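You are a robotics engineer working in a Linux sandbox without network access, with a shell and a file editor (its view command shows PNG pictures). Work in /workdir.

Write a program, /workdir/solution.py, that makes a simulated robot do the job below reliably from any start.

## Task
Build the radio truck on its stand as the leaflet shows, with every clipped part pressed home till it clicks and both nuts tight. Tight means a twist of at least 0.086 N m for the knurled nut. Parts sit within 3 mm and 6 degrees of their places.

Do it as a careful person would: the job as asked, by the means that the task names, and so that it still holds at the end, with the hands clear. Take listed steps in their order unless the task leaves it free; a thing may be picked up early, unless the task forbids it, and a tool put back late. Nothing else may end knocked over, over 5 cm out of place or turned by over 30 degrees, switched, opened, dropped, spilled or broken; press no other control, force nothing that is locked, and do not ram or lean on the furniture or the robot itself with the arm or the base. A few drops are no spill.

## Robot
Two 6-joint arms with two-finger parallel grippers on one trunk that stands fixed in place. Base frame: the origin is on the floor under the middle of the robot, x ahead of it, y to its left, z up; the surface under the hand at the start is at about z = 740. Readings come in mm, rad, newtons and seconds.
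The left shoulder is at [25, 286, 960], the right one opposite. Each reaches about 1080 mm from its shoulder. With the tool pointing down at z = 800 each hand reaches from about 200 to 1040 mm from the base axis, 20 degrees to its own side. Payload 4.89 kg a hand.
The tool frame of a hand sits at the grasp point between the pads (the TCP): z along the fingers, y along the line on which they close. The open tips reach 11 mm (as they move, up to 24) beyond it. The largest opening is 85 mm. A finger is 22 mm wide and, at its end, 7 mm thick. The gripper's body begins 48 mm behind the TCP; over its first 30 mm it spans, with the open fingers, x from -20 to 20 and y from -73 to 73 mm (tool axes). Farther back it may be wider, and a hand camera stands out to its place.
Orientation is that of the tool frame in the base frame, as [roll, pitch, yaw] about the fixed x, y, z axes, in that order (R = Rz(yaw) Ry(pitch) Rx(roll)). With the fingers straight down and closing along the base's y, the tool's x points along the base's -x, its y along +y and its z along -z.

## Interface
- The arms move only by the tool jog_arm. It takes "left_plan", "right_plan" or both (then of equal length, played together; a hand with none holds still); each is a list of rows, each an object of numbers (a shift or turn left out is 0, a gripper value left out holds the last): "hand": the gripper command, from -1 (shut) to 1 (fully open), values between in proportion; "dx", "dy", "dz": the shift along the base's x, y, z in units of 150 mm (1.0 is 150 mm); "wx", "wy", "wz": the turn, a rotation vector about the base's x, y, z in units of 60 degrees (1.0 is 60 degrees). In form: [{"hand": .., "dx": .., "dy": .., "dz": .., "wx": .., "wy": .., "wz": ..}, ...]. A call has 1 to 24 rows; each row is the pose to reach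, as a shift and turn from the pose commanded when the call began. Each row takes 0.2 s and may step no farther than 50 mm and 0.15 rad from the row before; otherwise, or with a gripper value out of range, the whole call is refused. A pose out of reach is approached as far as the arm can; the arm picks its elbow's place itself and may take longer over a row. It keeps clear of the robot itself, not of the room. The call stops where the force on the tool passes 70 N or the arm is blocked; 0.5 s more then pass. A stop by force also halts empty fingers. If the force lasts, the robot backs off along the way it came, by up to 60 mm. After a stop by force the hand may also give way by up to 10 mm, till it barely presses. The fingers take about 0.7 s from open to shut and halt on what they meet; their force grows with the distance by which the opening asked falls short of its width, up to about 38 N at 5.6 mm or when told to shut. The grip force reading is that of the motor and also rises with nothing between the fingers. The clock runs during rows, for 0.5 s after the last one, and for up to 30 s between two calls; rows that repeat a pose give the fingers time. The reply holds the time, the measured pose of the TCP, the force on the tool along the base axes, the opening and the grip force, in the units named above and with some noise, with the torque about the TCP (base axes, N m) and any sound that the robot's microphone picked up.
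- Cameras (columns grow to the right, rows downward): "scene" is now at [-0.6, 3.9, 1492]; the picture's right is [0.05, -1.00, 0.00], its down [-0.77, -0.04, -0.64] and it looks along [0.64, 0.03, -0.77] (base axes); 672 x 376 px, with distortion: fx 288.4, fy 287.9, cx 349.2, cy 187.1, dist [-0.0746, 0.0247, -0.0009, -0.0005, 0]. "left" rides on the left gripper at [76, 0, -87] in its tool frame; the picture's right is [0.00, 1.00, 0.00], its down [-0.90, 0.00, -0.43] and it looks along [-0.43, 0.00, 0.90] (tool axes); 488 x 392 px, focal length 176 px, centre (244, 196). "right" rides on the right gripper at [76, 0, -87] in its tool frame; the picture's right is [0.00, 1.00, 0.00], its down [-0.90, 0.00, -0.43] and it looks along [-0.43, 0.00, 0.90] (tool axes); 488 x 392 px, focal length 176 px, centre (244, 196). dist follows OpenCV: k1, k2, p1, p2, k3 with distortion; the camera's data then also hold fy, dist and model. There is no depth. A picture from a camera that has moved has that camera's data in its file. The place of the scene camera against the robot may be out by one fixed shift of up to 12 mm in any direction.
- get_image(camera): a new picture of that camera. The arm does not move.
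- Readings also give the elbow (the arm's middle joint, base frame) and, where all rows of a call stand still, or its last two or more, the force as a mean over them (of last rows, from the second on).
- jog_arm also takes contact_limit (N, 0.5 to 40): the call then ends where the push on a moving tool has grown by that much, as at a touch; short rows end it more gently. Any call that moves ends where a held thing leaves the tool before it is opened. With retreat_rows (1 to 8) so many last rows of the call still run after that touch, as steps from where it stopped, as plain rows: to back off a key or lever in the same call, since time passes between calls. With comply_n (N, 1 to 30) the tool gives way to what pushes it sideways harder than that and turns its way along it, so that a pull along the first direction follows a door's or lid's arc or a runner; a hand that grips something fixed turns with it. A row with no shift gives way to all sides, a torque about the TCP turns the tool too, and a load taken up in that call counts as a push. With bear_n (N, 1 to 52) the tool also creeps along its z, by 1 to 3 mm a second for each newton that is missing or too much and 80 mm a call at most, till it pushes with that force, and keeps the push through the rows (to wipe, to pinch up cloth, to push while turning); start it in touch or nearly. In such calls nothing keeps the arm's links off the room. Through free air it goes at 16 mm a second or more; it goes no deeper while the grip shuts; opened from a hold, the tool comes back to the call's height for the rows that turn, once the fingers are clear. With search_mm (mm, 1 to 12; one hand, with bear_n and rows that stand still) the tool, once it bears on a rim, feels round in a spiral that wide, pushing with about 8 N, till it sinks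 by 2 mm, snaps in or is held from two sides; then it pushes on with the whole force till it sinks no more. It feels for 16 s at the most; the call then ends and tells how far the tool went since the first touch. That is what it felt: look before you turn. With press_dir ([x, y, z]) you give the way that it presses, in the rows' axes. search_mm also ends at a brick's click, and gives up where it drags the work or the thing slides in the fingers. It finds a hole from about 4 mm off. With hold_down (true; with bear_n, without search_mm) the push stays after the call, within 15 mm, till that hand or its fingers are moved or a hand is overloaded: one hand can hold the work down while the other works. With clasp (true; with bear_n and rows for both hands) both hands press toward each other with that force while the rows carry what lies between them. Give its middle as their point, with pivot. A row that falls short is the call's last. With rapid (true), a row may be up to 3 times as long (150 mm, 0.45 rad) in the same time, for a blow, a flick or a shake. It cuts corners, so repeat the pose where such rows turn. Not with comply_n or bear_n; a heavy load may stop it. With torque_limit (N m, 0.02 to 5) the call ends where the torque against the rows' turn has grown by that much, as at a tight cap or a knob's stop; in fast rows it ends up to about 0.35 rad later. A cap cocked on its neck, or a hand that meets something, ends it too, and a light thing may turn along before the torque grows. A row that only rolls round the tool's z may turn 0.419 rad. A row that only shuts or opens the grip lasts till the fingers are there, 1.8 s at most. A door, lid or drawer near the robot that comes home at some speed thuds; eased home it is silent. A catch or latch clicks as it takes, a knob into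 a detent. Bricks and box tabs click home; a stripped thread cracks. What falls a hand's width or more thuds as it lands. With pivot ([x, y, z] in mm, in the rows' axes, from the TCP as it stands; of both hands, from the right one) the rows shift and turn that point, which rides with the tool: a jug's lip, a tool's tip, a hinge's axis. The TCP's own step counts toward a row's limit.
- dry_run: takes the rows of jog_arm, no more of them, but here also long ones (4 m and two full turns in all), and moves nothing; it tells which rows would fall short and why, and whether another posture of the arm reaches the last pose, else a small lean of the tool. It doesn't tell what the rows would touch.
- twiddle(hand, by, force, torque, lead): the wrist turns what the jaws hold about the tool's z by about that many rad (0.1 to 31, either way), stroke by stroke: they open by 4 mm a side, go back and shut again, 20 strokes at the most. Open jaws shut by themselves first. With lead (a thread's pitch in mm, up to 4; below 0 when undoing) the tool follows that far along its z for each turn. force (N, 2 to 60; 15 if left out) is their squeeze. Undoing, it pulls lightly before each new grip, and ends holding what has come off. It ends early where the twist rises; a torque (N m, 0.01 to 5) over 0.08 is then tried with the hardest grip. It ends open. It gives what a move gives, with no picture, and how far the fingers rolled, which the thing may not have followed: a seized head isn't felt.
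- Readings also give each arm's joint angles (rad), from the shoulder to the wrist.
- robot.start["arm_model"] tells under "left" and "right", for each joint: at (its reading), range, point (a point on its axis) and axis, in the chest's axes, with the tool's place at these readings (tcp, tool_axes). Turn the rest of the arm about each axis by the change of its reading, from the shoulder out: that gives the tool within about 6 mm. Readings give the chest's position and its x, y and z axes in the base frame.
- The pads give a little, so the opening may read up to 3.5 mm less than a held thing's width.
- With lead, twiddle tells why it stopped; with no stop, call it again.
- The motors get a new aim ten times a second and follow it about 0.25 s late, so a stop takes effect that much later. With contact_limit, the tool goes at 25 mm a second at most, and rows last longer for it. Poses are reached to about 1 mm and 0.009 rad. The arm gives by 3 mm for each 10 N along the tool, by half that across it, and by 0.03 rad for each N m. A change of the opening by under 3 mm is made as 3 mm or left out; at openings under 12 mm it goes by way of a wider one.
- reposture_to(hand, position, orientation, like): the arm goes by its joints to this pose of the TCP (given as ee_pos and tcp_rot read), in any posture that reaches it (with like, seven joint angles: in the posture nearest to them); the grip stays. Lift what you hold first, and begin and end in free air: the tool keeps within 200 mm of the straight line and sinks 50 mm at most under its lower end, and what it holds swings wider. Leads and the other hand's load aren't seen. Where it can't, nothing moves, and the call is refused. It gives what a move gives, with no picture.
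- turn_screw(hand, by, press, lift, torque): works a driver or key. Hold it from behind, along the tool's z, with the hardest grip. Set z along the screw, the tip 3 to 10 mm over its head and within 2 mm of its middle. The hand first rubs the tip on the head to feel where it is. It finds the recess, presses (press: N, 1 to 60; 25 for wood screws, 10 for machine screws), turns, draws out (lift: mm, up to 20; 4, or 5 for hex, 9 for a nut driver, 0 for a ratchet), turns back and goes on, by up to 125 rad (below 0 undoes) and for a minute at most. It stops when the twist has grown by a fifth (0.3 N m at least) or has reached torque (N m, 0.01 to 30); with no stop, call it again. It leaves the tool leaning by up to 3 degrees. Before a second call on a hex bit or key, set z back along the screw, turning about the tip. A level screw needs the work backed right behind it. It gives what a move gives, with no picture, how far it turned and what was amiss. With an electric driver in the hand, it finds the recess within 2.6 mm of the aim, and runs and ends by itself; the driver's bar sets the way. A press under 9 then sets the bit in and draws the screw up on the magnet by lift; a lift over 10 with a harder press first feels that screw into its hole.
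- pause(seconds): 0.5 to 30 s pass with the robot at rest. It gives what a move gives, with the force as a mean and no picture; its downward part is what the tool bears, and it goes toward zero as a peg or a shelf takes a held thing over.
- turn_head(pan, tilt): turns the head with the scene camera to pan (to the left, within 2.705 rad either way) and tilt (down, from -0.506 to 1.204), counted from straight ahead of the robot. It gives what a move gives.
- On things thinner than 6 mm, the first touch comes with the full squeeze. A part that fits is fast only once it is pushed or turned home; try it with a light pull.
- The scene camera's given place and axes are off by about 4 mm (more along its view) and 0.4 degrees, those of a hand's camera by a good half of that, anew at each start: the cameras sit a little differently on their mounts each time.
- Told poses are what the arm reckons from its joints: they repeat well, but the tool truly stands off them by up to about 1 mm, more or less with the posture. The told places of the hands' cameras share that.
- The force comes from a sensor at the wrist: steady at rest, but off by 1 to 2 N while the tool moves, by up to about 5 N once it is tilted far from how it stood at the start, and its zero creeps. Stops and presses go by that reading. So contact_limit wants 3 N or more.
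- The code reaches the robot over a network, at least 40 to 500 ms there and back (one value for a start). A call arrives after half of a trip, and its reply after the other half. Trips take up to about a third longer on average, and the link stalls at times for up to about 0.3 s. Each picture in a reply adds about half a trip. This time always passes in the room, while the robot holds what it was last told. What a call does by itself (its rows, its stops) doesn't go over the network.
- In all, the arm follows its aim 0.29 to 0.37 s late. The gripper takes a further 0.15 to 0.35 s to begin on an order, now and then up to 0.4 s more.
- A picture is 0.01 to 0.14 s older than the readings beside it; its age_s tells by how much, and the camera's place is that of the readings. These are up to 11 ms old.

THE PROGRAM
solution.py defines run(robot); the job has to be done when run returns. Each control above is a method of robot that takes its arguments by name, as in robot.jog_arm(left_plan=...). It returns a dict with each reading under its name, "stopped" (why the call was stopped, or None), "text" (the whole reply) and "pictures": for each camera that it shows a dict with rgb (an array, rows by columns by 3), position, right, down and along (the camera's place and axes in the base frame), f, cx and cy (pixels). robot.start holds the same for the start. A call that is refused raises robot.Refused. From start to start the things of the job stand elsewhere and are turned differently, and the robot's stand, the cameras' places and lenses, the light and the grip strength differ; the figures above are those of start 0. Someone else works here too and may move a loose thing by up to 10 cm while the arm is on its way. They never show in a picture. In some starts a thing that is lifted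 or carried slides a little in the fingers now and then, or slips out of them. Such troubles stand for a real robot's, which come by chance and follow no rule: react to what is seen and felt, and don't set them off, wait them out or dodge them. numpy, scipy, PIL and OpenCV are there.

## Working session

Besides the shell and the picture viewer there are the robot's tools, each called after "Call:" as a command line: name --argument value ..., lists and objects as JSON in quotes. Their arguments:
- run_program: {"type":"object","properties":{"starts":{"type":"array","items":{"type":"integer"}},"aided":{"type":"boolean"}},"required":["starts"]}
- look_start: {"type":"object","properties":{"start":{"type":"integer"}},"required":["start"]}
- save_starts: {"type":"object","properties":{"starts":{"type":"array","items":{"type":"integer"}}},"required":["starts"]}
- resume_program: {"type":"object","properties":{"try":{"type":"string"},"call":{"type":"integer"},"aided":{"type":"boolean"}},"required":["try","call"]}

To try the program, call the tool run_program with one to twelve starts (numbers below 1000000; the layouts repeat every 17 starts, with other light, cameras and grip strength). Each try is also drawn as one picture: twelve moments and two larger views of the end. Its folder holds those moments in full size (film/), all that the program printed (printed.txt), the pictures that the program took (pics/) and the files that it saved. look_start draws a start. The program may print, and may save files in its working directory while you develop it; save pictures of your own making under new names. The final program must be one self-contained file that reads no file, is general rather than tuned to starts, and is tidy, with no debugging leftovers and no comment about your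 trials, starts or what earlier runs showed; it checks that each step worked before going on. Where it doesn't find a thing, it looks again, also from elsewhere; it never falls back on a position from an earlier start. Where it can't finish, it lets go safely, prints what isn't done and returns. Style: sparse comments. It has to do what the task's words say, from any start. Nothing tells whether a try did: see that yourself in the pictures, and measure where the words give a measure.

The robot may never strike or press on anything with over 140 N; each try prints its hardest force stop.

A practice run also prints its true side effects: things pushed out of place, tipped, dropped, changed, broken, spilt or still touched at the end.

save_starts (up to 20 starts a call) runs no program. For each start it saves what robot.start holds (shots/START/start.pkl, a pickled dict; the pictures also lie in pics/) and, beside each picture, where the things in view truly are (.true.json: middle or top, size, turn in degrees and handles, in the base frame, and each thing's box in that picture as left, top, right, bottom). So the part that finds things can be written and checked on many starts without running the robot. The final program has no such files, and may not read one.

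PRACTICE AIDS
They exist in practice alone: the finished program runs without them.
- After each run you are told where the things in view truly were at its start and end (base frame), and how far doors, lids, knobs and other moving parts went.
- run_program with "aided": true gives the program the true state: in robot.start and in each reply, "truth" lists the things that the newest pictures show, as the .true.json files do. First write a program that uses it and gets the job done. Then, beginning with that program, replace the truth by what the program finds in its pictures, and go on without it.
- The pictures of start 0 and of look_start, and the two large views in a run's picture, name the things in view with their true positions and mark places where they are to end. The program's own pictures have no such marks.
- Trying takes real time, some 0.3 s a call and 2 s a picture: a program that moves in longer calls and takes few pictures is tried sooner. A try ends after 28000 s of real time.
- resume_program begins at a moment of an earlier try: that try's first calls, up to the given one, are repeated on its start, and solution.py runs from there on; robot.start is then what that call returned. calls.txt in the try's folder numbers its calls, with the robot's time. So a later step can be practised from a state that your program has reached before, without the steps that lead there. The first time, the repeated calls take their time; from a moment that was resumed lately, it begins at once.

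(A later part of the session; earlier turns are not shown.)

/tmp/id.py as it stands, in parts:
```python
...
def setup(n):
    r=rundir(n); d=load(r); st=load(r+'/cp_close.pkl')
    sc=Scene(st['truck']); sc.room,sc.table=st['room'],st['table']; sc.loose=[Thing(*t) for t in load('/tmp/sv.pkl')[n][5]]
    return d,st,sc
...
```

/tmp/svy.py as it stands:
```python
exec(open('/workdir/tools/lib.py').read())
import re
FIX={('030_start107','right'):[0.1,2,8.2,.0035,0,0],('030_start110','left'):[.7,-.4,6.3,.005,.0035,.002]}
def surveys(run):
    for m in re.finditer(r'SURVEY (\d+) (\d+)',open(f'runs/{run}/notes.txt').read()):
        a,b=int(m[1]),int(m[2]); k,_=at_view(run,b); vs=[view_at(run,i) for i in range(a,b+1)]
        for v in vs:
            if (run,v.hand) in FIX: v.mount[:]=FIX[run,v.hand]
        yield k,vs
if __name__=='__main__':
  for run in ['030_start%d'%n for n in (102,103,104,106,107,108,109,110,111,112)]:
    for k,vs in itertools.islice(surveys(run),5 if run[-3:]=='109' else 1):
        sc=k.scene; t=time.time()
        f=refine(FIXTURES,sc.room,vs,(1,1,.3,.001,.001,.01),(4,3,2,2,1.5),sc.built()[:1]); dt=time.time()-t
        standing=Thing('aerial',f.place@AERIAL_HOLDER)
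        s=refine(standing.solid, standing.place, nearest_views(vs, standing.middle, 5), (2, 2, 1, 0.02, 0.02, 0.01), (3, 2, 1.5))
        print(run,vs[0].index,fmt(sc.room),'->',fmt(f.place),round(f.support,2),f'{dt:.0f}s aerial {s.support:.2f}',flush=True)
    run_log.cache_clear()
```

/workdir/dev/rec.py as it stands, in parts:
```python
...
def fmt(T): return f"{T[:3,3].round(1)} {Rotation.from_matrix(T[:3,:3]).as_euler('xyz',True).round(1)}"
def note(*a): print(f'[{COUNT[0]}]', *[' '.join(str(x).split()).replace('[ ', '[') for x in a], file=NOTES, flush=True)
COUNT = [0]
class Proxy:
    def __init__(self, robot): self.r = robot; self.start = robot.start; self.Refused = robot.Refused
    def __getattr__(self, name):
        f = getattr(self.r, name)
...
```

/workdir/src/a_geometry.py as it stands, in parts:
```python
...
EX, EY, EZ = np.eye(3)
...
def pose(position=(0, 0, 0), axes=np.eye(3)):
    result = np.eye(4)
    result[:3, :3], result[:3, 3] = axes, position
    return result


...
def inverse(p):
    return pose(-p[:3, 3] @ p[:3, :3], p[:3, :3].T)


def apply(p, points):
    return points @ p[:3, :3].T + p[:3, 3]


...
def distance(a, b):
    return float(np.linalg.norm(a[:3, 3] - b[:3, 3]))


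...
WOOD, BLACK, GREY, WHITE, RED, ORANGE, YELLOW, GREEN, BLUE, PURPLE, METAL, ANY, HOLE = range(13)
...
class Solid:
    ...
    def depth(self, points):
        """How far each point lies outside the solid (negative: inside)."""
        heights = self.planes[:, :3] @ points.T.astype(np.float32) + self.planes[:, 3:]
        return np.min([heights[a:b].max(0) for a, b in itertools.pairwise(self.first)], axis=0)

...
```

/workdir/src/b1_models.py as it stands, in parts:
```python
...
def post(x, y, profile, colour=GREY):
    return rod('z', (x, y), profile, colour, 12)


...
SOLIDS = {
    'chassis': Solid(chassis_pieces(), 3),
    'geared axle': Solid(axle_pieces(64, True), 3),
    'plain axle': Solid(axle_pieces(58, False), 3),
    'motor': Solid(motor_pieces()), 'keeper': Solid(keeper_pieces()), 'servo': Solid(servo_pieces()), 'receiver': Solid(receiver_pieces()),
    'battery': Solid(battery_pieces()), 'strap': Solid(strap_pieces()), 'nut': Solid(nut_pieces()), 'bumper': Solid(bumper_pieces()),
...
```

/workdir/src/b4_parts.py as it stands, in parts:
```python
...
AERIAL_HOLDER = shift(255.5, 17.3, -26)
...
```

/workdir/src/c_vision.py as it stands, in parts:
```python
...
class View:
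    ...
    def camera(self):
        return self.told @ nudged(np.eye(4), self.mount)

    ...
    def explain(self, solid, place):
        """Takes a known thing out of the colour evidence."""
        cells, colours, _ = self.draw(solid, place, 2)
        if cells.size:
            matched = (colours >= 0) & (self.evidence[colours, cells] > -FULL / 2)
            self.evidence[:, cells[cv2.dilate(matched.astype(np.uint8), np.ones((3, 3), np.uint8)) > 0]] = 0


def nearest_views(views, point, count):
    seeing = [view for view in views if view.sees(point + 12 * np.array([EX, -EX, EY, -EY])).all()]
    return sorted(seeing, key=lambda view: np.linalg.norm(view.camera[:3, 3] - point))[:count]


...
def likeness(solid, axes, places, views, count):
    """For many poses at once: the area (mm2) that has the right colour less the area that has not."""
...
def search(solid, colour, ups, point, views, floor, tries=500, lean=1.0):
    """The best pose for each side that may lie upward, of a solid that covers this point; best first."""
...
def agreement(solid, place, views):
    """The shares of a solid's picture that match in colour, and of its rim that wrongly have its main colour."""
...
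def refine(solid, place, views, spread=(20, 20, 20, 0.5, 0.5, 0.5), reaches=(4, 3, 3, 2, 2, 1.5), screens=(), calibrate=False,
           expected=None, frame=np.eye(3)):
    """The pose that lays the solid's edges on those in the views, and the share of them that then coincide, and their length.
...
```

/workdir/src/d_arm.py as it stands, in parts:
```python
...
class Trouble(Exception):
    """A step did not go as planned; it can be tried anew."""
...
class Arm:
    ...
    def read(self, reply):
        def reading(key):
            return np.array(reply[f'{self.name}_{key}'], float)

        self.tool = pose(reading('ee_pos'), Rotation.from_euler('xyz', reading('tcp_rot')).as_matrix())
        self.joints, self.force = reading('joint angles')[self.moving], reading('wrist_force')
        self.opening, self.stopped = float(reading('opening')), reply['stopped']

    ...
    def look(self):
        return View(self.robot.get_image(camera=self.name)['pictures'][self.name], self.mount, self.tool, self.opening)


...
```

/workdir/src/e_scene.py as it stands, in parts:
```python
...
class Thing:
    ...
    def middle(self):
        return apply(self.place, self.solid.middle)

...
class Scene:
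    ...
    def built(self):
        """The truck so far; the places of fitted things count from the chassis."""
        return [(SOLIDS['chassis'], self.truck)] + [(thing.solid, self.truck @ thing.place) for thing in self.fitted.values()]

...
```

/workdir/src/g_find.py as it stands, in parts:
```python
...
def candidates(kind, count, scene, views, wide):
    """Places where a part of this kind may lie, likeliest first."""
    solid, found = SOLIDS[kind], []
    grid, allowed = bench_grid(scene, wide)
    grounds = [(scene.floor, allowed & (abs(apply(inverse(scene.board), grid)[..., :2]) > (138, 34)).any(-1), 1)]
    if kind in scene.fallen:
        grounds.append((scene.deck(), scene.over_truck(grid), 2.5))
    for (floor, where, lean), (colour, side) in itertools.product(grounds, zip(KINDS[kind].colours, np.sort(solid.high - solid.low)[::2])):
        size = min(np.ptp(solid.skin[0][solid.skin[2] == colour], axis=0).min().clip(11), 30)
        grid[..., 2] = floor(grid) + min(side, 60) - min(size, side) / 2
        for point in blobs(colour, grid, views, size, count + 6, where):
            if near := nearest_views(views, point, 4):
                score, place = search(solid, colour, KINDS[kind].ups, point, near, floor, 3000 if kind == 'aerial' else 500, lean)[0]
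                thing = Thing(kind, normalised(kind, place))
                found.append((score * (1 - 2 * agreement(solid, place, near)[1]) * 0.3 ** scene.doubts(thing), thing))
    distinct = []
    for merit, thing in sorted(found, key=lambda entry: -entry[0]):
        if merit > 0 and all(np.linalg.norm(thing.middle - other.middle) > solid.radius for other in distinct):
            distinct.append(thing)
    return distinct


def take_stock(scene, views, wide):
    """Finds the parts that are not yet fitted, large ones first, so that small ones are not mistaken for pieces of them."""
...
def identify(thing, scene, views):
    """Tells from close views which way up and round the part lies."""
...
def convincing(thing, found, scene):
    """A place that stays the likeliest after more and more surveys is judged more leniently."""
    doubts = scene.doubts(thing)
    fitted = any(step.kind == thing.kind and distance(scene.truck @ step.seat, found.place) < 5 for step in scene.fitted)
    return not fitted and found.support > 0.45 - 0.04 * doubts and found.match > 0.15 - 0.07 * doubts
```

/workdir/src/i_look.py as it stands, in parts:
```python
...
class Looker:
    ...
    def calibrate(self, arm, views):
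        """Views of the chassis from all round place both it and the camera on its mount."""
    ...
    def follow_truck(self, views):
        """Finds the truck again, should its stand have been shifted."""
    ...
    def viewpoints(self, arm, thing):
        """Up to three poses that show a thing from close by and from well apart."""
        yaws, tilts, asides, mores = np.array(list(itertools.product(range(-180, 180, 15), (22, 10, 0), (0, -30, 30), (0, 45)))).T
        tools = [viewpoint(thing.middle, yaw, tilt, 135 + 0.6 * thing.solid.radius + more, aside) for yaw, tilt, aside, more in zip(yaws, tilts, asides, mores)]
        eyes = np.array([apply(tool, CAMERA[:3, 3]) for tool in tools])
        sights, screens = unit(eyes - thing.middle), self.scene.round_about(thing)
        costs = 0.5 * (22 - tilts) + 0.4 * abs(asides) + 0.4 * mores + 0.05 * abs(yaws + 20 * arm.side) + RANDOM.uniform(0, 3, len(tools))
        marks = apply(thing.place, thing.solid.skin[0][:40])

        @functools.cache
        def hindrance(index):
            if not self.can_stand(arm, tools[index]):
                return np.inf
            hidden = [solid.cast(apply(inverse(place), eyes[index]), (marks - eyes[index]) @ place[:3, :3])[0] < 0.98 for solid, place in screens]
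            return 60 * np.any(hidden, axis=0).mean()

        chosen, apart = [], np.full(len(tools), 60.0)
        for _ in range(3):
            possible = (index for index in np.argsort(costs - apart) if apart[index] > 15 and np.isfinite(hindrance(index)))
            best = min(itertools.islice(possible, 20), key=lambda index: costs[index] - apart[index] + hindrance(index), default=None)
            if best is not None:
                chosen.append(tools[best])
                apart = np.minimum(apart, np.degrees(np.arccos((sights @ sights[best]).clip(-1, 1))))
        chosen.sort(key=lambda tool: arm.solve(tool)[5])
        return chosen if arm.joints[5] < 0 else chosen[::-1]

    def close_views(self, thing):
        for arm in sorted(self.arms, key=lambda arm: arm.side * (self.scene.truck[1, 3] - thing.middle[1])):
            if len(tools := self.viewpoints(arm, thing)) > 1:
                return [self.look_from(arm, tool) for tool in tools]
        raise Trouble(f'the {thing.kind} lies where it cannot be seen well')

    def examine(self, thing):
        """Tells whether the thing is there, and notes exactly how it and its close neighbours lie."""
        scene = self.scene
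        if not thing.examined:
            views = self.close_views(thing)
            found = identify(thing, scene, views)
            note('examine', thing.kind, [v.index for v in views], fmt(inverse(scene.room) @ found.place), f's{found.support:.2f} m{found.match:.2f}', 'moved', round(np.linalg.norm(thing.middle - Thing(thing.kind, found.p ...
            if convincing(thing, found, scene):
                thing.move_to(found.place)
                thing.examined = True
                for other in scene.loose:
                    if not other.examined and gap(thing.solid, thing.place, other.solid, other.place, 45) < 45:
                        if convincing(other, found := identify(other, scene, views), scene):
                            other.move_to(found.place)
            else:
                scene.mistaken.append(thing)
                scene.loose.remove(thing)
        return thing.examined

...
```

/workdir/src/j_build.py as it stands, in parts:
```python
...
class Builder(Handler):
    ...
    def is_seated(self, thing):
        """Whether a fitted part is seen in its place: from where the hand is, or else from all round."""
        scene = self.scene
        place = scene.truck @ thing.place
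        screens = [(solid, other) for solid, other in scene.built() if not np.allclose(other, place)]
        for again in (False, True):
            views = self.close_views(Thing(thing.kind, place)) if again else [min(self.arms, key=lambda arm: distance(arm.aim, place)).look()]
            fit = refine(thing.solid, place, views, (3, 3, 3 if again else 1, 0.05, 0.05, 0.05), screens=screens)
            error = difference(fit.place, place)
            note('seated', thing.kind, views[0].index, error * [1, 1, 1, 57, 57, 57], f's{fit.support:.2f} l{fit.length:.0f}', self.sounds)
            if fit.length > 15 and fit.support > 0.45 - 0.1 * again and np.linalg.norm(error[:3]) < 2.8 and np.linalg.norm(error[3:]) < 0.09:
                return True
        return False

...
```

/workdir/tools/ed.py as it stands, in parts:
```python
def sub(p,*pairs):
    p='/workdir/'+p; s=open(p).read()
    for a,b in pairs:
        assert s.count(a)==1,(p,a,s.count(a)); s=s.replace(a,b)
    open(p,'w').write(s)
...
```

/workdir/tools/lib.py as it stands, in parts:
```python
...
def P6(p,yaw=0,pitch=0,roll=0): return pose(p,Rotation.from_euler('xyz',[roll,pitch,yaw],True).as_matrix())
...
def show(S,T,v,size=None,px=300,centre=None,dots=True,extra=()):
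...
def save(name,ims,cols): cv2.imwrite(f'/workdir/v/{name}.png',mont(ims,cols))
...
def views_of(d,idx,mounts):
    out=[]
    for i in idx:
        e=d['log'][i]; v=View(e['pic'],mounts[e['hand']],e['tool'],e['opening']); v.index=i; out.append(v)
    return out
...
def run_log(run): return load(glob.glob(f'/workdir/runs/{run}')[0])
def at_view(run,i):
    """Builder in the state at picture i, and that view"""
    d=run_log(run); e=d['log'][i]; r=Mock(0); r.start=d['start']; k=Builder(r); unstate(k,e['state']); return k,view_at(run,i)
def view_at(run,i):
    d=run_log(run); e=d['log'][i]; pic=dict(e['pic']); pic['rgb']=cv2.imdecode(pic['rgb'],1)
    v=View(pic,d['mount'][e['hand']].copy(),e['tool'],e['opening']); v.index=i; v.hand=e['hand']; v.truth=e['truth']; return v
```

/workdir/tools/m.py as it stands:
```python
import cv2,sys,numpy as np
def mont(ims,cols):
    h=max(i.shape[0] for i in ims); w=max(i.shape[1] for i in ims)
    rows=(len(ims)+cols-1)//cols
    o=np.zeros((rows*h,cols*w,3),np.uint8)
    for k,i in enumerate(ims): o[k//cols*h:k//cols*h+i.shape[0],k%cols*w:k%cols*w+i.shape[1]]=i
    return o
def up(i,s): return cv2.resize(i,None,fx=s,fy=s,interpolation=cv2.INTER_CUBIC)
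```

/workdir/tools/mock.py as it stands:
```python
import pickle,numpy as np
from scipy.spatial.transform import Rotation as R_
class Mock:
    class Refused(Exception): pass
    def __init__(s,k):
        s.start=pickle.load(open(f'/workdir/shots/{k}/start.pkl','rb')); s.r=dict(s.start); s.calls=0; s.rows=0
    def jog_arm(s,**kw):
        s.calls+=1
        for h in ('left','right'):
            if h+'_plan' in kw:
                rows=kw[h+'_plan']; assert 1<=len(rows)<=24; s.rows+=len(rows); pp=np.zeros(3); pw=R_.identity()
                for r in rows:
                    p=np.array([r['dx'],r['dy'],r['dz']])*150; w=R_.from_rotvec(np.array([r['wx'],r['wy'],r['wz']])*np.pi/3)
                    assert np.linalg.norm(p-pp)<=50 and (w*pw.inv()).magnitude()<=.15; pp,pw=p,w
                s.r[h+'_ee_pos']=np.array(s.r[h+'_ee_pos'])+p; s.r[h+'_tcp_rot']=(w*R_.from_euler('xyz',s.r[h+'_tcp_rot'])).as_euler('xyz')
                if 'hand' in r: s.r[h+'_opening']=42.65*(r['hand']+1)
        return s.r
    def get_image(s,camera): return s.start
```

```bash
cd /workdir; PYTHONPATH=tools python - <<'E'
from ed import *
sub('src/i_look.py',
("(22, 10, 0), (0, -30, 30), (0, 45))","(22, 10, 0), (0, -15, 15, -30, 30), (0, 45, 90))"),
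("""        raise Trouble(f'the {thing.kind} lies where it cannot be seen well')
""","""        return []
"""),
("""            found = identify(thing, scene, views)
            note('examine', thing.kind, [v.index for v in views], fmt(inverse(scene.room) @ found.place), f's{found.support:.2f} m{found.match:.2f}', 'moved', round(np.linalg.norm(thing.middle - Thing(thing.kind, found.place).middle), 1))
            if convincing(thing, found, scene):
""","""            found = views and identify(thing, scene, views)
            note('examine', thing.kind, [v.index for v in views], *([fmt(inverse(scene.room) @ found.place), f's{found.support:.2f} m{found.match:.2f}', 'moved', round(np.linalg.norm(thing.middle - Thing(thing.kind, found.place).middle), 1)] if found else []))
            if found and convincing(thing, found, scene):
"""))
sub('src/j_build.py',
("""        for again in (False, True):
            views = self.close_views(Thing(thing.kind, place)) if again else [min(self.arms, key=lambda arm: distance(arm.aim, place)).look()]
""","""        views = [min(self.arms, key=lambda arm: distance(arm.aim, place)).look()]
        for again in (False, True):
            views = again and self.close_views(Thing(thing.kind, place)) or views
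"""))
sub('src/g_find.py',
("""        if merit > 0 and all(np""","""        if merit > 0 and scene.walls.depth(apply(inverse(scene.room), thing.middle[None] + 10 * EZ))[0] > 0 and all(np"""))
E
sed -i 's/sc.fitted.append(Thing(step.kind,step.seat))/sc.fitted[step]=Thing(step.kind,step.seat)/; s/sc=Scene(st\[.truck.\]); sc.room,sc.table=st\[.room.\],st\[.table.\]/&; sc.board=sc.room/' /tmp/plan.py /tmp/id.py; grep -n "sc.board" /tmp/id.py; time OMP_NUM_THREADS=1 timeout 570 python /tmp/plan.py
```

```text
6:    sc=Scene(st['truck']); sc.room,sc.table=st['room'],st['table']; sc.board=sc.room; sc.loose=[Thing(*t) for t in load('/tmp/sv.pkl')[n][5]]
0: clr-keeper[0>0 c2] clr-nut[0>0 c3] clr-stopper[0>0 c2] trn-lamp bar[90>18 c10]
1: clr-receiver[0>0 c2] clr-stopper[0>0 c2] clr-stopper[0>0 c3] clr-strap[0>0 c2] trn-keeper[17>0 c6] trn-servo[90>10 c9]
2: clr-strap[0>0 c2] keeper:c8,t27/22 trn-receiver[90>90 c5] trn-receiver[90>26 c5] trn-servo[90>10 c10] trn-bumper[90>21 c7]
3: clr-nut[0>0 c2] clr-stopper[0>0 c4] trn-servo[90>10 c12] (bumper 18s) bumper:c15,t23/23
4: clr-receiver[0>0 c2] clr-strap[0>0 c3] clr-stopper[0>0 c2] clr-lamp bar[0>0 c2] trn-servo[90>90 c3] trn-servo[90>10 c9]
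5: clr-nut[0>0 c2] clr-stopper[0>0 c2] trn-servo[90>90 c3] trn-servo[90>10 c9] aerial:c8,t23/22 spoiler:c8,t39/7
6: clr-servo[90>10 c9] clr-stopper[0>0 c4] clr-strap[0>0 c1] clr-lamp bar[0>0 c3] trn-keeper[180>72 c14] trn-keeper[72>7 c8] (bumper 40s) trn-bumper[0>0 c1]
7: clr-strap[0>0 c1] clr-bumper[0>0 c1] trn-receiver[90>20 c8] trn-servo[90>10 c9] trn-spoiler[55>0 c7]
8: clr-strap[0>0 c2] clr-bumper[0>0 c1] trn-keeper[56>7 c7] trn-servo[90>17 c14] battery:c9,t0/0
9: motor:c8,t0/0 clr-bumper[0>0 c1] clr-lamp bar[0>0 c6] trn-receiver[0>0 c3] trn-servo[90>10 c12]
10: trn-motor[90>27 c7] motor:c8,t27/0 clr-strap[0>0 c3] trn-servo[90>10 c9] trn-bumper[1>0 c11] (bumper 10s) trn-bumper[1>0 c3]
11: trn-motor[0>0 c4] clr-strap[0>0 c2] trn-servo[90>90 c5] trn-servo[90>10 c9] trn-bumper[0>0 c9] (bumper 11s) bumper:c9,t0/0
12: clr-nut[0>0 c3] clr-nut[0>0 c2] clr-stopper[0>0 c2] trn-receiver[0>0 c6] trn-servo[131>108 c9] trn-servo[108>90 c3] trn-servo[90>10 c9]
13: motor:c10,t7/7 clr-strap[0>0 c2] clr-stopper[0>0 c2] clr-stopper[0>0 c2] clr-lamp bar[0>0 c5] trn-receiver[0>0 c4] trn-servo[90>10 c9]
14: clr-bumper[0>0 c2] clr-strap[0>0 c6] trn-servo[68>10 c12] trn-battery[0>0 c4] trn-stopper[90>3 c17]
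15: clr-strap[0>0 c2] clr-spoiler[0>0 c2] trn-servo[90>10 c9] trn-battery[3>0 c7] trn-bumper[17>0 c4] clr-lamp bar[0>0 c7] clr-stopper[0>0 c5]
16: (motor 10s) trn-motor[0>0 c4] clr-keeper[14>0 c2] clr-receiver[0>0 c1] trn-keeper[55>7 c8] trn-servo[90>10 c9]
real	6m16.364s
user	11m46.592s
sys	0m1.042s
```

```bash
cd /workdir; cat > /tmp/cal.py <<'E'
exec(open('/workdir/tools/lib.py').read())
import re
def job(run):
    out=[]
    txt=open(f'runs/{run}/notes.txt').read(); m=re.search(r'SURVEY (\d+) (\d+)',txt); a,b=int(m[1]),int(m[2])
    vs=[view_at(run,i) for i in range(a,b+1)]
    k,_=at_view(run,a)
    for arm in k.arms[::-1]:
        near=[v for v in vs if v.hand==arm.name][:6]
        arm.mount=np.zeros(6)
        for v in near: v.mount=arm.mount
        t=time.time(); k.calibrate(arm,near); f=refine(SOLIDS['chassis'],k.scene.truck,near,reaches=(1.5,))
        out.append(f"{arm.name[0]} {k.scene.truck[:3,3].round(1)} s{f.support:.2f} {(arm.mount*[1,1,1,57,57,57]).round(1)} {time.time()-t:.0f}s")
    tr=[t for v in vs for t in v.truth or [] if 'chassis' in t['name']]
    run_log.cache_clear()
    return run+' '+' | '.join(out)+f" true {tr[0]['centre'] if tr else ''}"
if __name__=='__main__':
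    import multiprocessing as mp
    with mp.Pool(2) as p:
        for s in p.imap(job,['030_start%d'%n for n in (107,110,102,103,104,106,108,109,111,112)]): print(s,flush=True)
E
time OMP_NUM_THREADS=1 timeout 570 python /tmp/cal.py
```

```text
030_start107 r [733.   90.3 781.3] s0.68 [ 0.1  2.   8.1  0.2  0.  -0. ] 28s | l [732.2  89.9 780.9] s0.66 [ 0.3 -0.9 -1.4  0.4  0.1  0.1] 26s true 
030_start110 r [633.1 -10.2 780.9] s0.67 [-2.1 -1.1 -1.7 -0.3  0.1  0.1] 28s | l [633.4 -10.8 780.7] s0.49 [ 0.7 -0.4  6.3  0.3  0.2  0.1] 27s true 
030_start102 r [582.6  40.4 781.2] s0.64 [-1.5  3.5  3.5 -0.  -0.1  0. ] 26s | l [583.1  40.1 781.1] s0.50 [ 0.6 -0.9 -4.2  0.1  0.1  0.2] 26s true 
030_start103 r [633.  -10.  781.2] s0.59 [-2.8  1.3  1.5 -0.1  0.   0.1] 27s | l [632.9  -9.8 780.9] s0.63 [0.3 1.4 2.2 0.3 0.1 0. ] 26s true 
030_start104 r [632.9 -10.  781.1] s0.51 [-0.  -2.8 -0.7  0.1 -0.  -0.3] 29s | l [632.9 -10.1 780.9] s0.68 [-1.2  2.7 -2.5  0.1 -0.  -0. ] 26s true 
030_start106 r [732.8  90.6 781.3] s0.65 [-0.5  3.1 -6.1  0.1 -0.2  0.1] 27s | l [733.9  90.7 781.4] s0.57 [ 0.4 -1.4 -0.5 -0.1 -0.1  0. ] 27s true 
030_start108 r [582.9  90.3 781.2] s0.68 [ 3.3 -1.6 -1.  -0.1 -0.  -0.1] 26s | l [582.8  89.7 781.4] s0.62 [-1.3  0.3 -3.4  0.1 -0.1  0. ] 24s true 
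030_start109 r [583.3  -9.8 781. ] s0.65 [ 1.3  2.4 -1.5 -0.2  0.   0.2] 24s | l [583.2  -9.4 781.1] s0.62 [-0.2  1.7  4.4 -0.  -0.   0. ] 24s true 
030_start111 r [683.   39.5 781. ] s0.63 [ 1.8  2.2  1.8  0.2  0.1 -0.2] 29s | l [682.7  39.7 781.2] s0.65 [0.1 1.1 2.5 0.  0.3 0.1] 26s true 
030_start112 r [582.9  90.  781. ] s0.67 [1.3 1.5 2.4 0.2 0.2 0.1] 29s | l [582.8  90.3 780.9] s0.67 [ 0.8  1.1  2.6  0.  -0.1 -0. ] 26s true 
real	4m28.531s
user	8m46.754s
sys	0m2.058s
```

```bash
cd /workdir; grep -n "SURVEY" runs/030_start109/notes.txt | cut -c1-260; cat > /tmp/ft.py <<'E'
exec(open('/tmp/svy.py').read().split("if __name__")[0])
def note(*a): print('   ',*a)
run='030_start109'
for n,(k,vs) in enumerate(surveys(run)):
    if vs[0].index<258: continue
    sc=k.scene; print(vs[0].index,len(sc.fitted),fmt(sc.truck))
    t=time.time(); k.follow_truck(vs[:6]); print('  ->',fmt(sc.truck),f'{time.time()-t:.0f}s')
    sc.fallen={'aerial'}; sc.mistaken=[]
    t=time.time(); take_stock(sc,vs,False); print('  stock',[(x.kind,x.middle.round()) for x in sc.loose],f'{time.time()-t:.0f}s')
    print('  truth',[(x['name'],x['centre']) for v in vs for x in v.truth or [] if 'aerial' in x['name'] or 'chassis' in x['name']][:2])
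    if n>8: break
E
time OMP_NUM_THREADS=1 timeout 570 python /tmp/ft.py
```

```text
4:[68] SURVEY 2 31 [('aerial', [256, 17, 36]), ('body', [339, 202, 2]), ('geared axle', [-226, 93, 3]), ('plain axle', [-321, -180, -3]), ('spoiler', [369, -119, -15]), ('battery', [-473, -85, -24]), ('keeper', [-308, 28, -15]), ('keeper', [-13, -175, -29]), (
99:[332] SURVEY 86 115 [('aerial', [256, 17, 37]), ('body', [338, 204, 1]), ('spoiler', [369, -120, -15]), ('battery', [-473, -86, -23]), ('bumper', [216, 101, -18]), ('bumper', [70, -170, -33]), ('servo', [-160, -161, -33]), ('receiver', [-336, -47, -19]), ('
241:[659] SURVEY 178 207 [('aerial', [256, 23, 36]), ('spoiler', [371, -117, -15]), ('lamp bar', [269, -92, -21]), ('stopper', [166, 168, -19]), ('stopper', [-599, -285, -32])]
263:[729] SURVEY 211 240 [('aerial', [256, 23, 36]), ('spoiler', [368, -120, -15]), ('lamp bar', [269, -92, -21]), ('stopper', [167, 168, -20]), ('stopper', [438, 8, -19])]
317:[879] SURVEY 258 287 [('spoiler', [347, -134, -9]), ('lamp bar', [242, -98, -21])]
318:[941] SURVEY 288 317 [('spoiler', [347, -135, -8]), ('lamp bar', [242, -98, -20])]
319:[1003] SURVEY 318 347 [('spoiler', [339, -132, -17]), ('lamp bar', [-601, -313, -31])]
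320:[1065] SURVEY 348 377 [('spoiler', [339, -132, -17]), ('lamp bar', [242, -100, -20])]
321:[1128] SURVEY 378 407 [('spoiler', [338, -131, -17]), ('lamp bar', [242, -99, -20])]
323:[1191] SURVEY 408 437 [('spoiler', [338, -131, -17]), ('lamp bar', [242, -99, -20])]
324:[1253] SURVEY 438 467 [('spoiler', [346, -134, -8]), ('lamp bar', [241, -100, -20])]
327:[1315] SURVEY 468 497 [('spoiler', [339, -132, -17]), ('lamp bar', [241, -100, -21])]
338:[1378] SURVEY 498 527 [('spoiler', [338, -132, -17]), ('lamp bar', [242, -98, -20])]
351:[1440] SURVEY 528 557 [('spoiler', [347, -135, -9]), ('lamp bar', [243, -98, -20])]
374:[1502] SURVEY 558 587 [('spoiler', [339, -132, -17]), ('lamp bar', [242, -99, -21])]
400:[1564] SURVEY 588 617 [('spoiler', [347, -134, -9]), ('lamp bar', [242, -100, -20])]
433:[1626] SURVEY 618 647 [('spoiler', [339, -132, -17]), ('lamp bar', [242, -99, -20])]
466:[1688] SURVEY 648 677 [('spoiler', [346, -135, -8]), ('lamp bar', [242, -99, -20])]
499:[1750] SURVEY 678 707 [('spoiler', [338, -131, -16]), ('lamp bar', [242, -98, -20])]
533:[1812] SURVEY 708 737 [('spoiler', [339, -131, -17]), ('lamp bar', [242, -101, -21])]
566:[1874] SURVEY 738 767 [('spoiler', [338, -131, -17]), ('lamp bar', [242, -98, -21])]
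600:[1937] SURVEY 768 797 [('spoiler', [340, -130, -16]), ('lamp bar', [242, -99, -19])]
633:[1999] SURVEY 798 827 [('spoiler', [338, -132, -17]), ('lamp bar', [241, -100, -20])]
666:[2061] SURVEY 828 857 [('spoiler', [338, -131, -17]), ('lamp bar', [242, -99, -20])]
700:[2123] SURVEY 858 887 [('spoiler', [346, -134, -12]), ('lamp bar', [242, -99, -20])]
733:[2185] SURVEY 888 917 [('spoiler', [338, -131, -17]), ('lamp bar', [242, -100, -20])]
766:[2247] SURVEY 918 947 [('spoiler', [338, -131, -17]), ('lamp bar', [242, -99, -20])]
799:[2309] SURVEY 948 977 [('spoiler', [346, -134, -10]), ('lamp bar', [242, -100, -21])]
832:[2371] SURVEY 978 1007 [('spoiler', [347, -134, -10]), ('lamp bar', [242, -100, -19])]
867:[2434] SURVEY 1008 1037 [('spoiler', [338, -132, -17]), ('lamp bar', [242, -99, -20])]
900:[2496] SURVEY 1038 1067 [('spoiler', [339, -131, -17]), ('lamp bar', [242, -99, -20])]
933:[2558] SURVEY 1068 1097 [('spoiler', [339, -131, -17]), ('lamp bar', [242, -100, -20])]
966:[2620] SURVEY 1098 1127 [('spoiler', [338, -131, -17]), ('lamp bar', [242, -98, -20])]
1001:[2684] SURVEY 1128 1157 [('spoiler', [339, -132, -17]), ('lamp bar', [242, -99, -21])]
1035:[2746] SURVEY 1158 1187 [('spoiler', [347, -136, -8]), ('lamp bar', [242, -99, -21])]
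1068:[2808] SURVEY 1188 1217 [('spoiler', [347, -135, -10]), ('lamp bar', [242, -99, -20])]
1102:[2871] SURVEY 1218 1247 [('spoiler', [338, -131, -17]), ('lamp bar', [242, -100, -20])]
1135:[2933] SURVEY 1248 1277 [('spoiler', [347, -136, -8]), ('lamp bar', [242, -100, -21])]
1168:[2995] SURVEY 1278 1307 [('spoiler', [347, -134, -9]), ('lamp bar', [243, -98, -21])]
1202:[3057] SURVEY 1308 1337 [('spoiler', [338, -131, -17]), ('lamp bar', [242, -99, -19])]
1235:[3119] SURVEY 1338 1367 [('spoiler', [339, -132, -18]), ('lamp bar', [242, -98, -20])]
1268:[3181] SURVEY 1368 1397 [('spoiler', [338, -131, -17]), ('lamp bar', [242, -100, -20])]
1301:[3243] SURVEY 1398 1427 [('spoiler', [346, -133, -9]), ('lamp bar', [242, -100, -21])]
1334:[3305] SURVEY 1428 1457 [('spoiler', [346, -135, -9]), ('lamp bar', [242, -99, -20])]
1368:[3367] SURVEY 1458 1487 [('spoiler', [347, -135, -8]), ('lamp bar', [242, -98, -21])]
1401:[3429] SURVEY 1488 1517 [('spoiler', [339, -132, -18]), ('lamp bar', [242, -99, -20])]
1434:[3491] SURVEY 1518 1547 [('spoiler', [340, -130, -16]), ('lamp bar', [242, -101, -20])]
1467:[3553] SURVEY 1548 1577 [('spoiler', [338, -132, -17]), ('lamp bar', [242, -100, -20])]
1501:[3616] SURVEY 1578 1607 [('spoiler', [339, -132, -18]), ('lamp bar', [243, -99, -20])]
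1535:[3678] SURVEY 1608 1637 [('spoiler', [347, -135, -8]), ('lamp bar', [242, -101, -21])]
1569:[3741] SURVEY 1638 1667 [('spoiler', [340, -130, -16]), ('lamp bar', [242, -101, -20])]
1603:[3804] SURVEY 1668 1697 [('spoiler', [347, -135, -9]), ('lamp bar', [241, -100, -21])]
1636:[3866] SURVEY 1698 1727 [('spoiler', [347, -135, -8]), ('lamp bar', [242, -100, -21])]
1669:[3928] SURVEY 1728 1757 [('spoiler', [347, -134, -9]), ('lamp bar', [242, -100, -20])]
1703:[3990] SURVEY 1758 1787 [('spoiler', [339, -131, -17]), ('lamp bar', [242, -98, -20])]
1736:[4052] SURVEY 1788 1817 [('spoiler', [341, -130, -17]), ('lamp bar', [242, -100, -19])]
1769:[4114] SURVEY 1818 1847 [('spoiler', [348, -134, -8]), ('lamp bar', [242, -100, -20])]
1802:[4176] SURVEY 1848 1877 [('spoiler', [346, -136, -9]), ('lamp bar', [242, -99, -20])]
1835:[4238] SURVEY 1878 1907 [('spoiler', [347, -134, -10]), ('lamp bar', [242, -100, -21])]
1869:[4300] SURVEY 1908 1937 [('spoiler', [338, -132, -17]), ('lamp bar', [242, -99, -21])]
1902:[4362] SURVEY 1938 1967 [('spoiler', [339, -132, -17]), ('lamp bar', [242, -100, -19])]
1935:[4424] SURVEY 1968 1997 [('spoiler', [347, -135, -8]), ('lamp bar', [242, -100, -20])]
1968:[4486] SURVEY 1998 2027 [('spoiler', [347, -135, -8]), ('lamp bar', [242, -100, -20])]
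2001:[4548] SURVEY 2028 2057 [('spoiler', [347, -135, -8]), ('lamp bar', [242, -99, -21])]
2036:[4611] SURVEY 2058 2087 [('spoiler', [339, -132, -17]), ('lamp bar', [-600, -284, -31])]
2069:[4673] SURVEY 2088 2117 [('spoiler', [338, -131, -16]), ('lamp bar', [242, -100, -21])]
2102:[4735] SURVEY 2118 2147 [('spoiler', [338, -132, -17]), ('lamp bar', [242, -98, -21])]
2135:[4797] SURVEY 2148 2177 [('spoiler', [347, -134, -7]), ('lamp bar', [241, -101, -20])]
2168:[4859] SURVEY 2178 2207 [('spoiler', [338, -132, -17]), ('lamp bar', [241, -99, -20])]
258 16 [583.3  -9.5 781.5] [  0.    0.2 -89.5]
    followed truck [-7.2 29.9  0.1 -0.  -0.1 -0.8] 0.56
  -> [576.1  20.4 781.6] [  0.1   0.2 -90.3] 11s
    standing aerial 0.08
  stock [('spoiler', array([ 448., -356.,  772.])), ('lamp bar', array([ 485., -251.,  760.])), ('aerial', array([313., 583., 753.]))] 9s
  truth [('aerial tube', [771.0, -214.0, 744.0]), ('aerial tube', [771.0, -214.0, 744.0])]
288 16 [583.3  -9.5 781.5] [  0.    0.2 -89.5]
    followed truck [-7.1 29.9  0.1 -0.  -0.1 -0.8] 0.55
  -> [576.2  20.5 781.6] [  0.1   0.2 -90.3] 12s
    standing aerial 0.08
  stock [('spoiler', array([ 452., -348.,  763.])), ('lamp bar', array([ 485., -252.,  761.])), ('aerial', array([657., -63., 844.]))] 8s
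  truth [('aerial tube', [771.0, -214.0, 744.0]), ('aerial tube', [771.0, -214.0, 744.0])]
318 16 [583.3  -9.5 781.5] [  0.    0.2 -89.5]
    followed truck [-7.2 29.8  0.  -0.  -0.1 -0.8] 0.55
  -> [576.1  20.4 781.5] [  0.1   0.2 -90.3] 13s
    standing aerial 0.11
  stock [('spoiler', array([ 450., -356.,  772.])), ('lamp bar', array([280., 588., 752.])), ('aerial', array([ 539., -250.,  758.]))] 9s
  truth [('aerial tube', [771.0, -214.0, 744.0]), ('aerial tube', [771.0, -214.0, 744.0])]
348 16 [583.3  -9.5 781.5] [  0.    0.2 -89.5]
    followed truck [-7.2 29.8  0.1 -0.  -0.1 -0.8] 0.55
  -> [576.1  20.3 781.7] [  0.1   0.2 -90.3] 12s
    standing aerial 0.08
  stock [('spoiler', array([ 451., -348.,  762.])), ('lamp bar', array([ 483., -251.,  761.])), ('aerial', array([539.,  72., 902.]))] 7s
  truth [('aerial tube', [771.0, -214.0, 744.0]), ('aerial tube', [771.0, -214.0, 744.0])]
378 16 [583.3  -9.5 781.5] [  0.    0.2 -89.5]
    followed truck [-7.2 29.8  0.1 -0.  -0.1 -0.8] 0.56
  -> [576.1  20.4 781.6] [  0.1   0.2 -90.3] 13s
    standing aerial 0.08
  stock [('spoiler', array([ 451., -356.,  772.])), ('lamp bar', array([ 485., -251.,  760.])), ('aerial', array([533.,  67., 901.]))] 9s
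  truth [('aerial tube', [771.0, -214.0, 744.0]), ('aerial tube', [771.0, -214.0, 744.0])]
408 16 [583.3  -9.5 781.5] [  0.    0.2 -89.5]
    followed truck [-7.3 29.9  0.1 -0.  -0.1 -0.8] 0.55
  -> [576.   20.5 781.6] [  0.1   0.2 -90.3] 11s
    standing aerial 0.11
  stock [('spoiler', array([ 450., -356.,  772.])), ('lamp bar', array([ 484., -252.,  760.])), ('aerial', array([ 771., -214.,  745.]))] 8s
  truth [('aerial tube', [771.0, -214.0, 744.0]), ('aerial tube', [771.0, -214.0, 744.0])]
real	2m7.977s
user	2m2.549s
sys	0m3.076s
```

```bash
cd /workdir; cat > /tmp/ae.py <<'E'
exec(open('/tmp/svy.py').read().split("if __name__")[0])
run='030_start109'
ims=[]
p=np.array([771.,-214,744])
for a in (258,288):
    vs=[view_at(run,i) for i in range(a,a+30)]
    for v in nearest_views(vs,p,4):
        ims.append(show(SOLIDS['aerial'],pose(p-SOLIDS['aerial'].middle),v,size=200,px=400,dots=False)); print(v.index,np.linalg.norm(v.camera[:3,3]-p))
save('ae',ims,4)
E
OMP_NUM_THREADS=1 python /tmp/ae.py
```

```text
271 292.60703929434953
270 321.88942571676694
273 369.18235663901214
263 371.31307148328807
301 296.6068867058533
300 318.28664185748806
298 336.5183039942624
302 348.2405934421641
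```

View /workdir/v/ae.png

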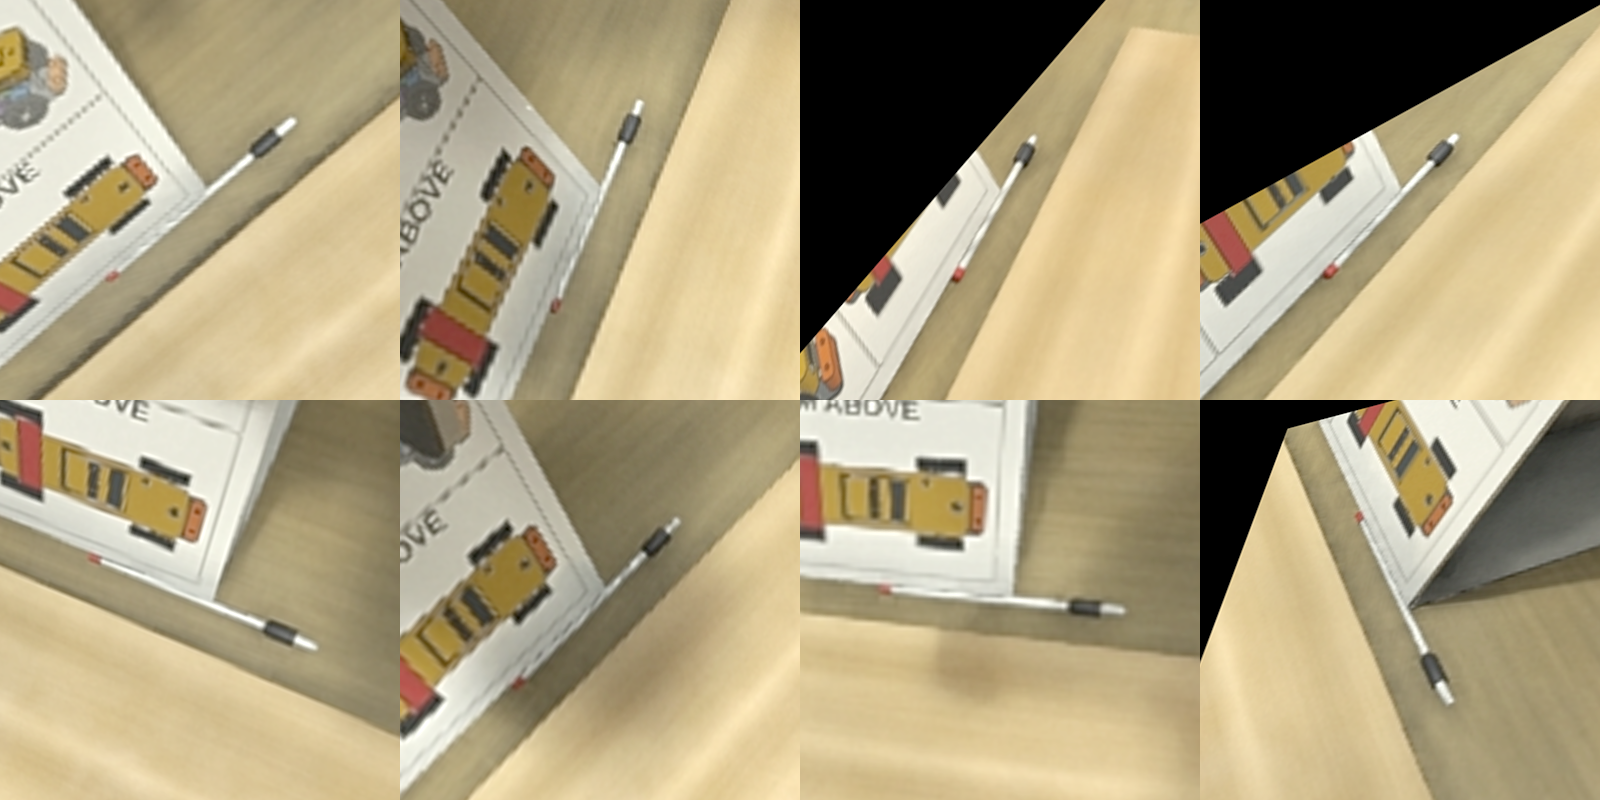

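```bash
cd /workdir; cat > /tmp/ae2.py <<'E'
exec(open('/tmp/svy.py').read().split("if __name__")[0])
run='030_start109'
p=np.array([771.,-214,744])
def mk(c): return Solid([post(0, 0, [(0, 2), (13, 2)], c), post(0, 0, [(13, 4.1), (29, 4.1)], BLACK), post(0, 0, [(29, 1.6), (118.5, 1.6)], c), post(0, 0, [(118.5, 2.5), (125, 2.5)], RED)])
for n,(k,vs) in enumerate(surveys(run)):
    if vs[0].index<258: continue
    sc=k.scene; sc.truck=P6((576.1,20.4,781.6),-90.3); sc.board=sc.truck; sc.mistaken=[]; sc.fallen={'aerial'}
    for v in vs:
        for s,pl in sc.built(): v.explain(s,pl)
    for name,c in (('any',ANY),('white',WHITE)):
        S=SOLIDS['aerial']=mk(c); t=time.time()
        cs=candidates('aerial',1,sc,vs,False); o=[]
        for x in cs[:8]:
            near=nearest_views(vs,x.middle,4); f=refine(S,x.place,near,(4,4,1,.05,.05,.1))
            o.append(f"{'*' if np.linalg.norm(x.middle-p)<15 else ''}{likeness(S,x.place[None,:3,:3],x.place[None,:3,3],near,500)[0]:.0f}/{f.support:.2f}")
        print(vs[0].index,name,' '.join(o),f'{time.time()-t:.0f}s',flush=True)
    if n>11: break
E
time OMP_NUM_THREADS=1 timeout 570 python /tmp/ae2.py
```

```text
258 any 91/0.10 89/0.17 -48/0.09 19/0.13 *16/0.63 13/0.13 3s
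258 white *293/0.75 -14/0.15 9/0.13 2s
288 any 75/0.22 *68/0.76 17/0.16 31/0.09 3s
288 white *373/0.76 6/0.09 7/0.12 2s
318 any 87/0.25 *66/0.72 -1/0.11 18/0.13 0/0.11 3s
318 white *355/0.72 -64/0.19 2s
348 any 98/0.04 76/0.25 *25/0.62 34/0.09 16/0.13 -29/0.15 2s
348 white *316/0.75 -17/0.27 -27/0.13 -66/0.11 5/0.12 2s
378 any 85/0.23 *63/0.78 32/0.13 -2/0.18 2s
378 white *326/0.78 -3/0.07 2s
408 any 91/0.19 14/0.34 -16/0.14 2s
408 white *308/0.76 -103/0.20 5/0.12 -6/0.18 2s
438 any 78/0.15 *54/0.79 23/0.11 10/0.15 3s
438 white *324/0.79 -32/0.20 -20/0.10 2s
468 any 94/0.17 76/0.17 *51/0.78 25/0.12 27/0.11 8/0.11 2s
468 white *329/0.79 -25/0.16 -159/0.15 2s
498 any 89/0.23 88/0.26 *56/0.73 21/0.14 -1/0.11 -1/0.18 3s
498 white *360/0.73 -27/0.14 6/0.10 2s
real	1m12.004s
user	1m9.635s
sys	0m1.751s
```

```bash
cd /workdir; cat > /tmp/ae3.py <<'E'
exec(open('/tmp/id.py').read().split("def truths")[0])
def mk(c): return Solid([post(0, 0, [(0, 2), (13, 2)], c), post(0, 0, [(13, 4.1), (29, 4.1)], BLACK), post(0, 0, [(29, 1.6), (118.5, 1.6)], c), post(0, 0, [(118.5, 2.5), (125, 2.5)], RED)])
A,W=mk(ANY),mk(WHITE)
ims=[]
for n in range(17):
    d,st,sc=setup(n)
    for kind,place,idx,extra in st['close']:
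        if kind=='aerial' and idx:
            vs=views_of(d,idx,d['mount']); f=refine(W,sc.room@AERIAL_HOLDER,vs,(3,3,1,.05,.05,.01))
            print(n,f'{f.support:.2f}',np.round(agreement(A,f.place,vs),2),np.round(agreement(W,f.place,vs),2))
            ims.append(show(W,f.place,vs[1],size=140,px=260,dots=False))
save('ae',ims,6)
E
OMP_NUM_THREADS=1 python /tmp/ae3.py
```

```text
0 0.74 [-0.  0.] [-0.5  0. ]
1 0.77 [0.4 0. ] [-0.1  0. ]
2 0.69 [-0.1  0. ] [-0.5  0. ]
3 0.78 [-0.1  0. ] [-0.5  0. ]
4 0.69 [0. 0.] [-0.5  0. ]
5 0.70 [-0.2  0. ] [-0.7  0. ]
6 0.77 [0.3 0. ] [-0.1  0. ]
7 0.66 [-0.  0.] [-0.5  0. ]
8 0.71 [0. 0.] [-0.5  0. ]
9 0.72 [-0.1  0. ] [-0.5  0. ]
10 0.63 [0.2 0. ] [-0.2  0. ]
11 0.69 [-0.2  0. ] [-0.6  0. ]
12 0.73 [-0.1  0. ] [-0.4  0. ]
13 0.73 [0.1 0. ] [-0.5  0. ]
14 0.80 [0. 0.] [-0.4  0. ]
15 0.74 [-0.1  0. ] [-0.4  0. ]
16 0.80 [0.2 0. ] [-0.3  0. ]
```

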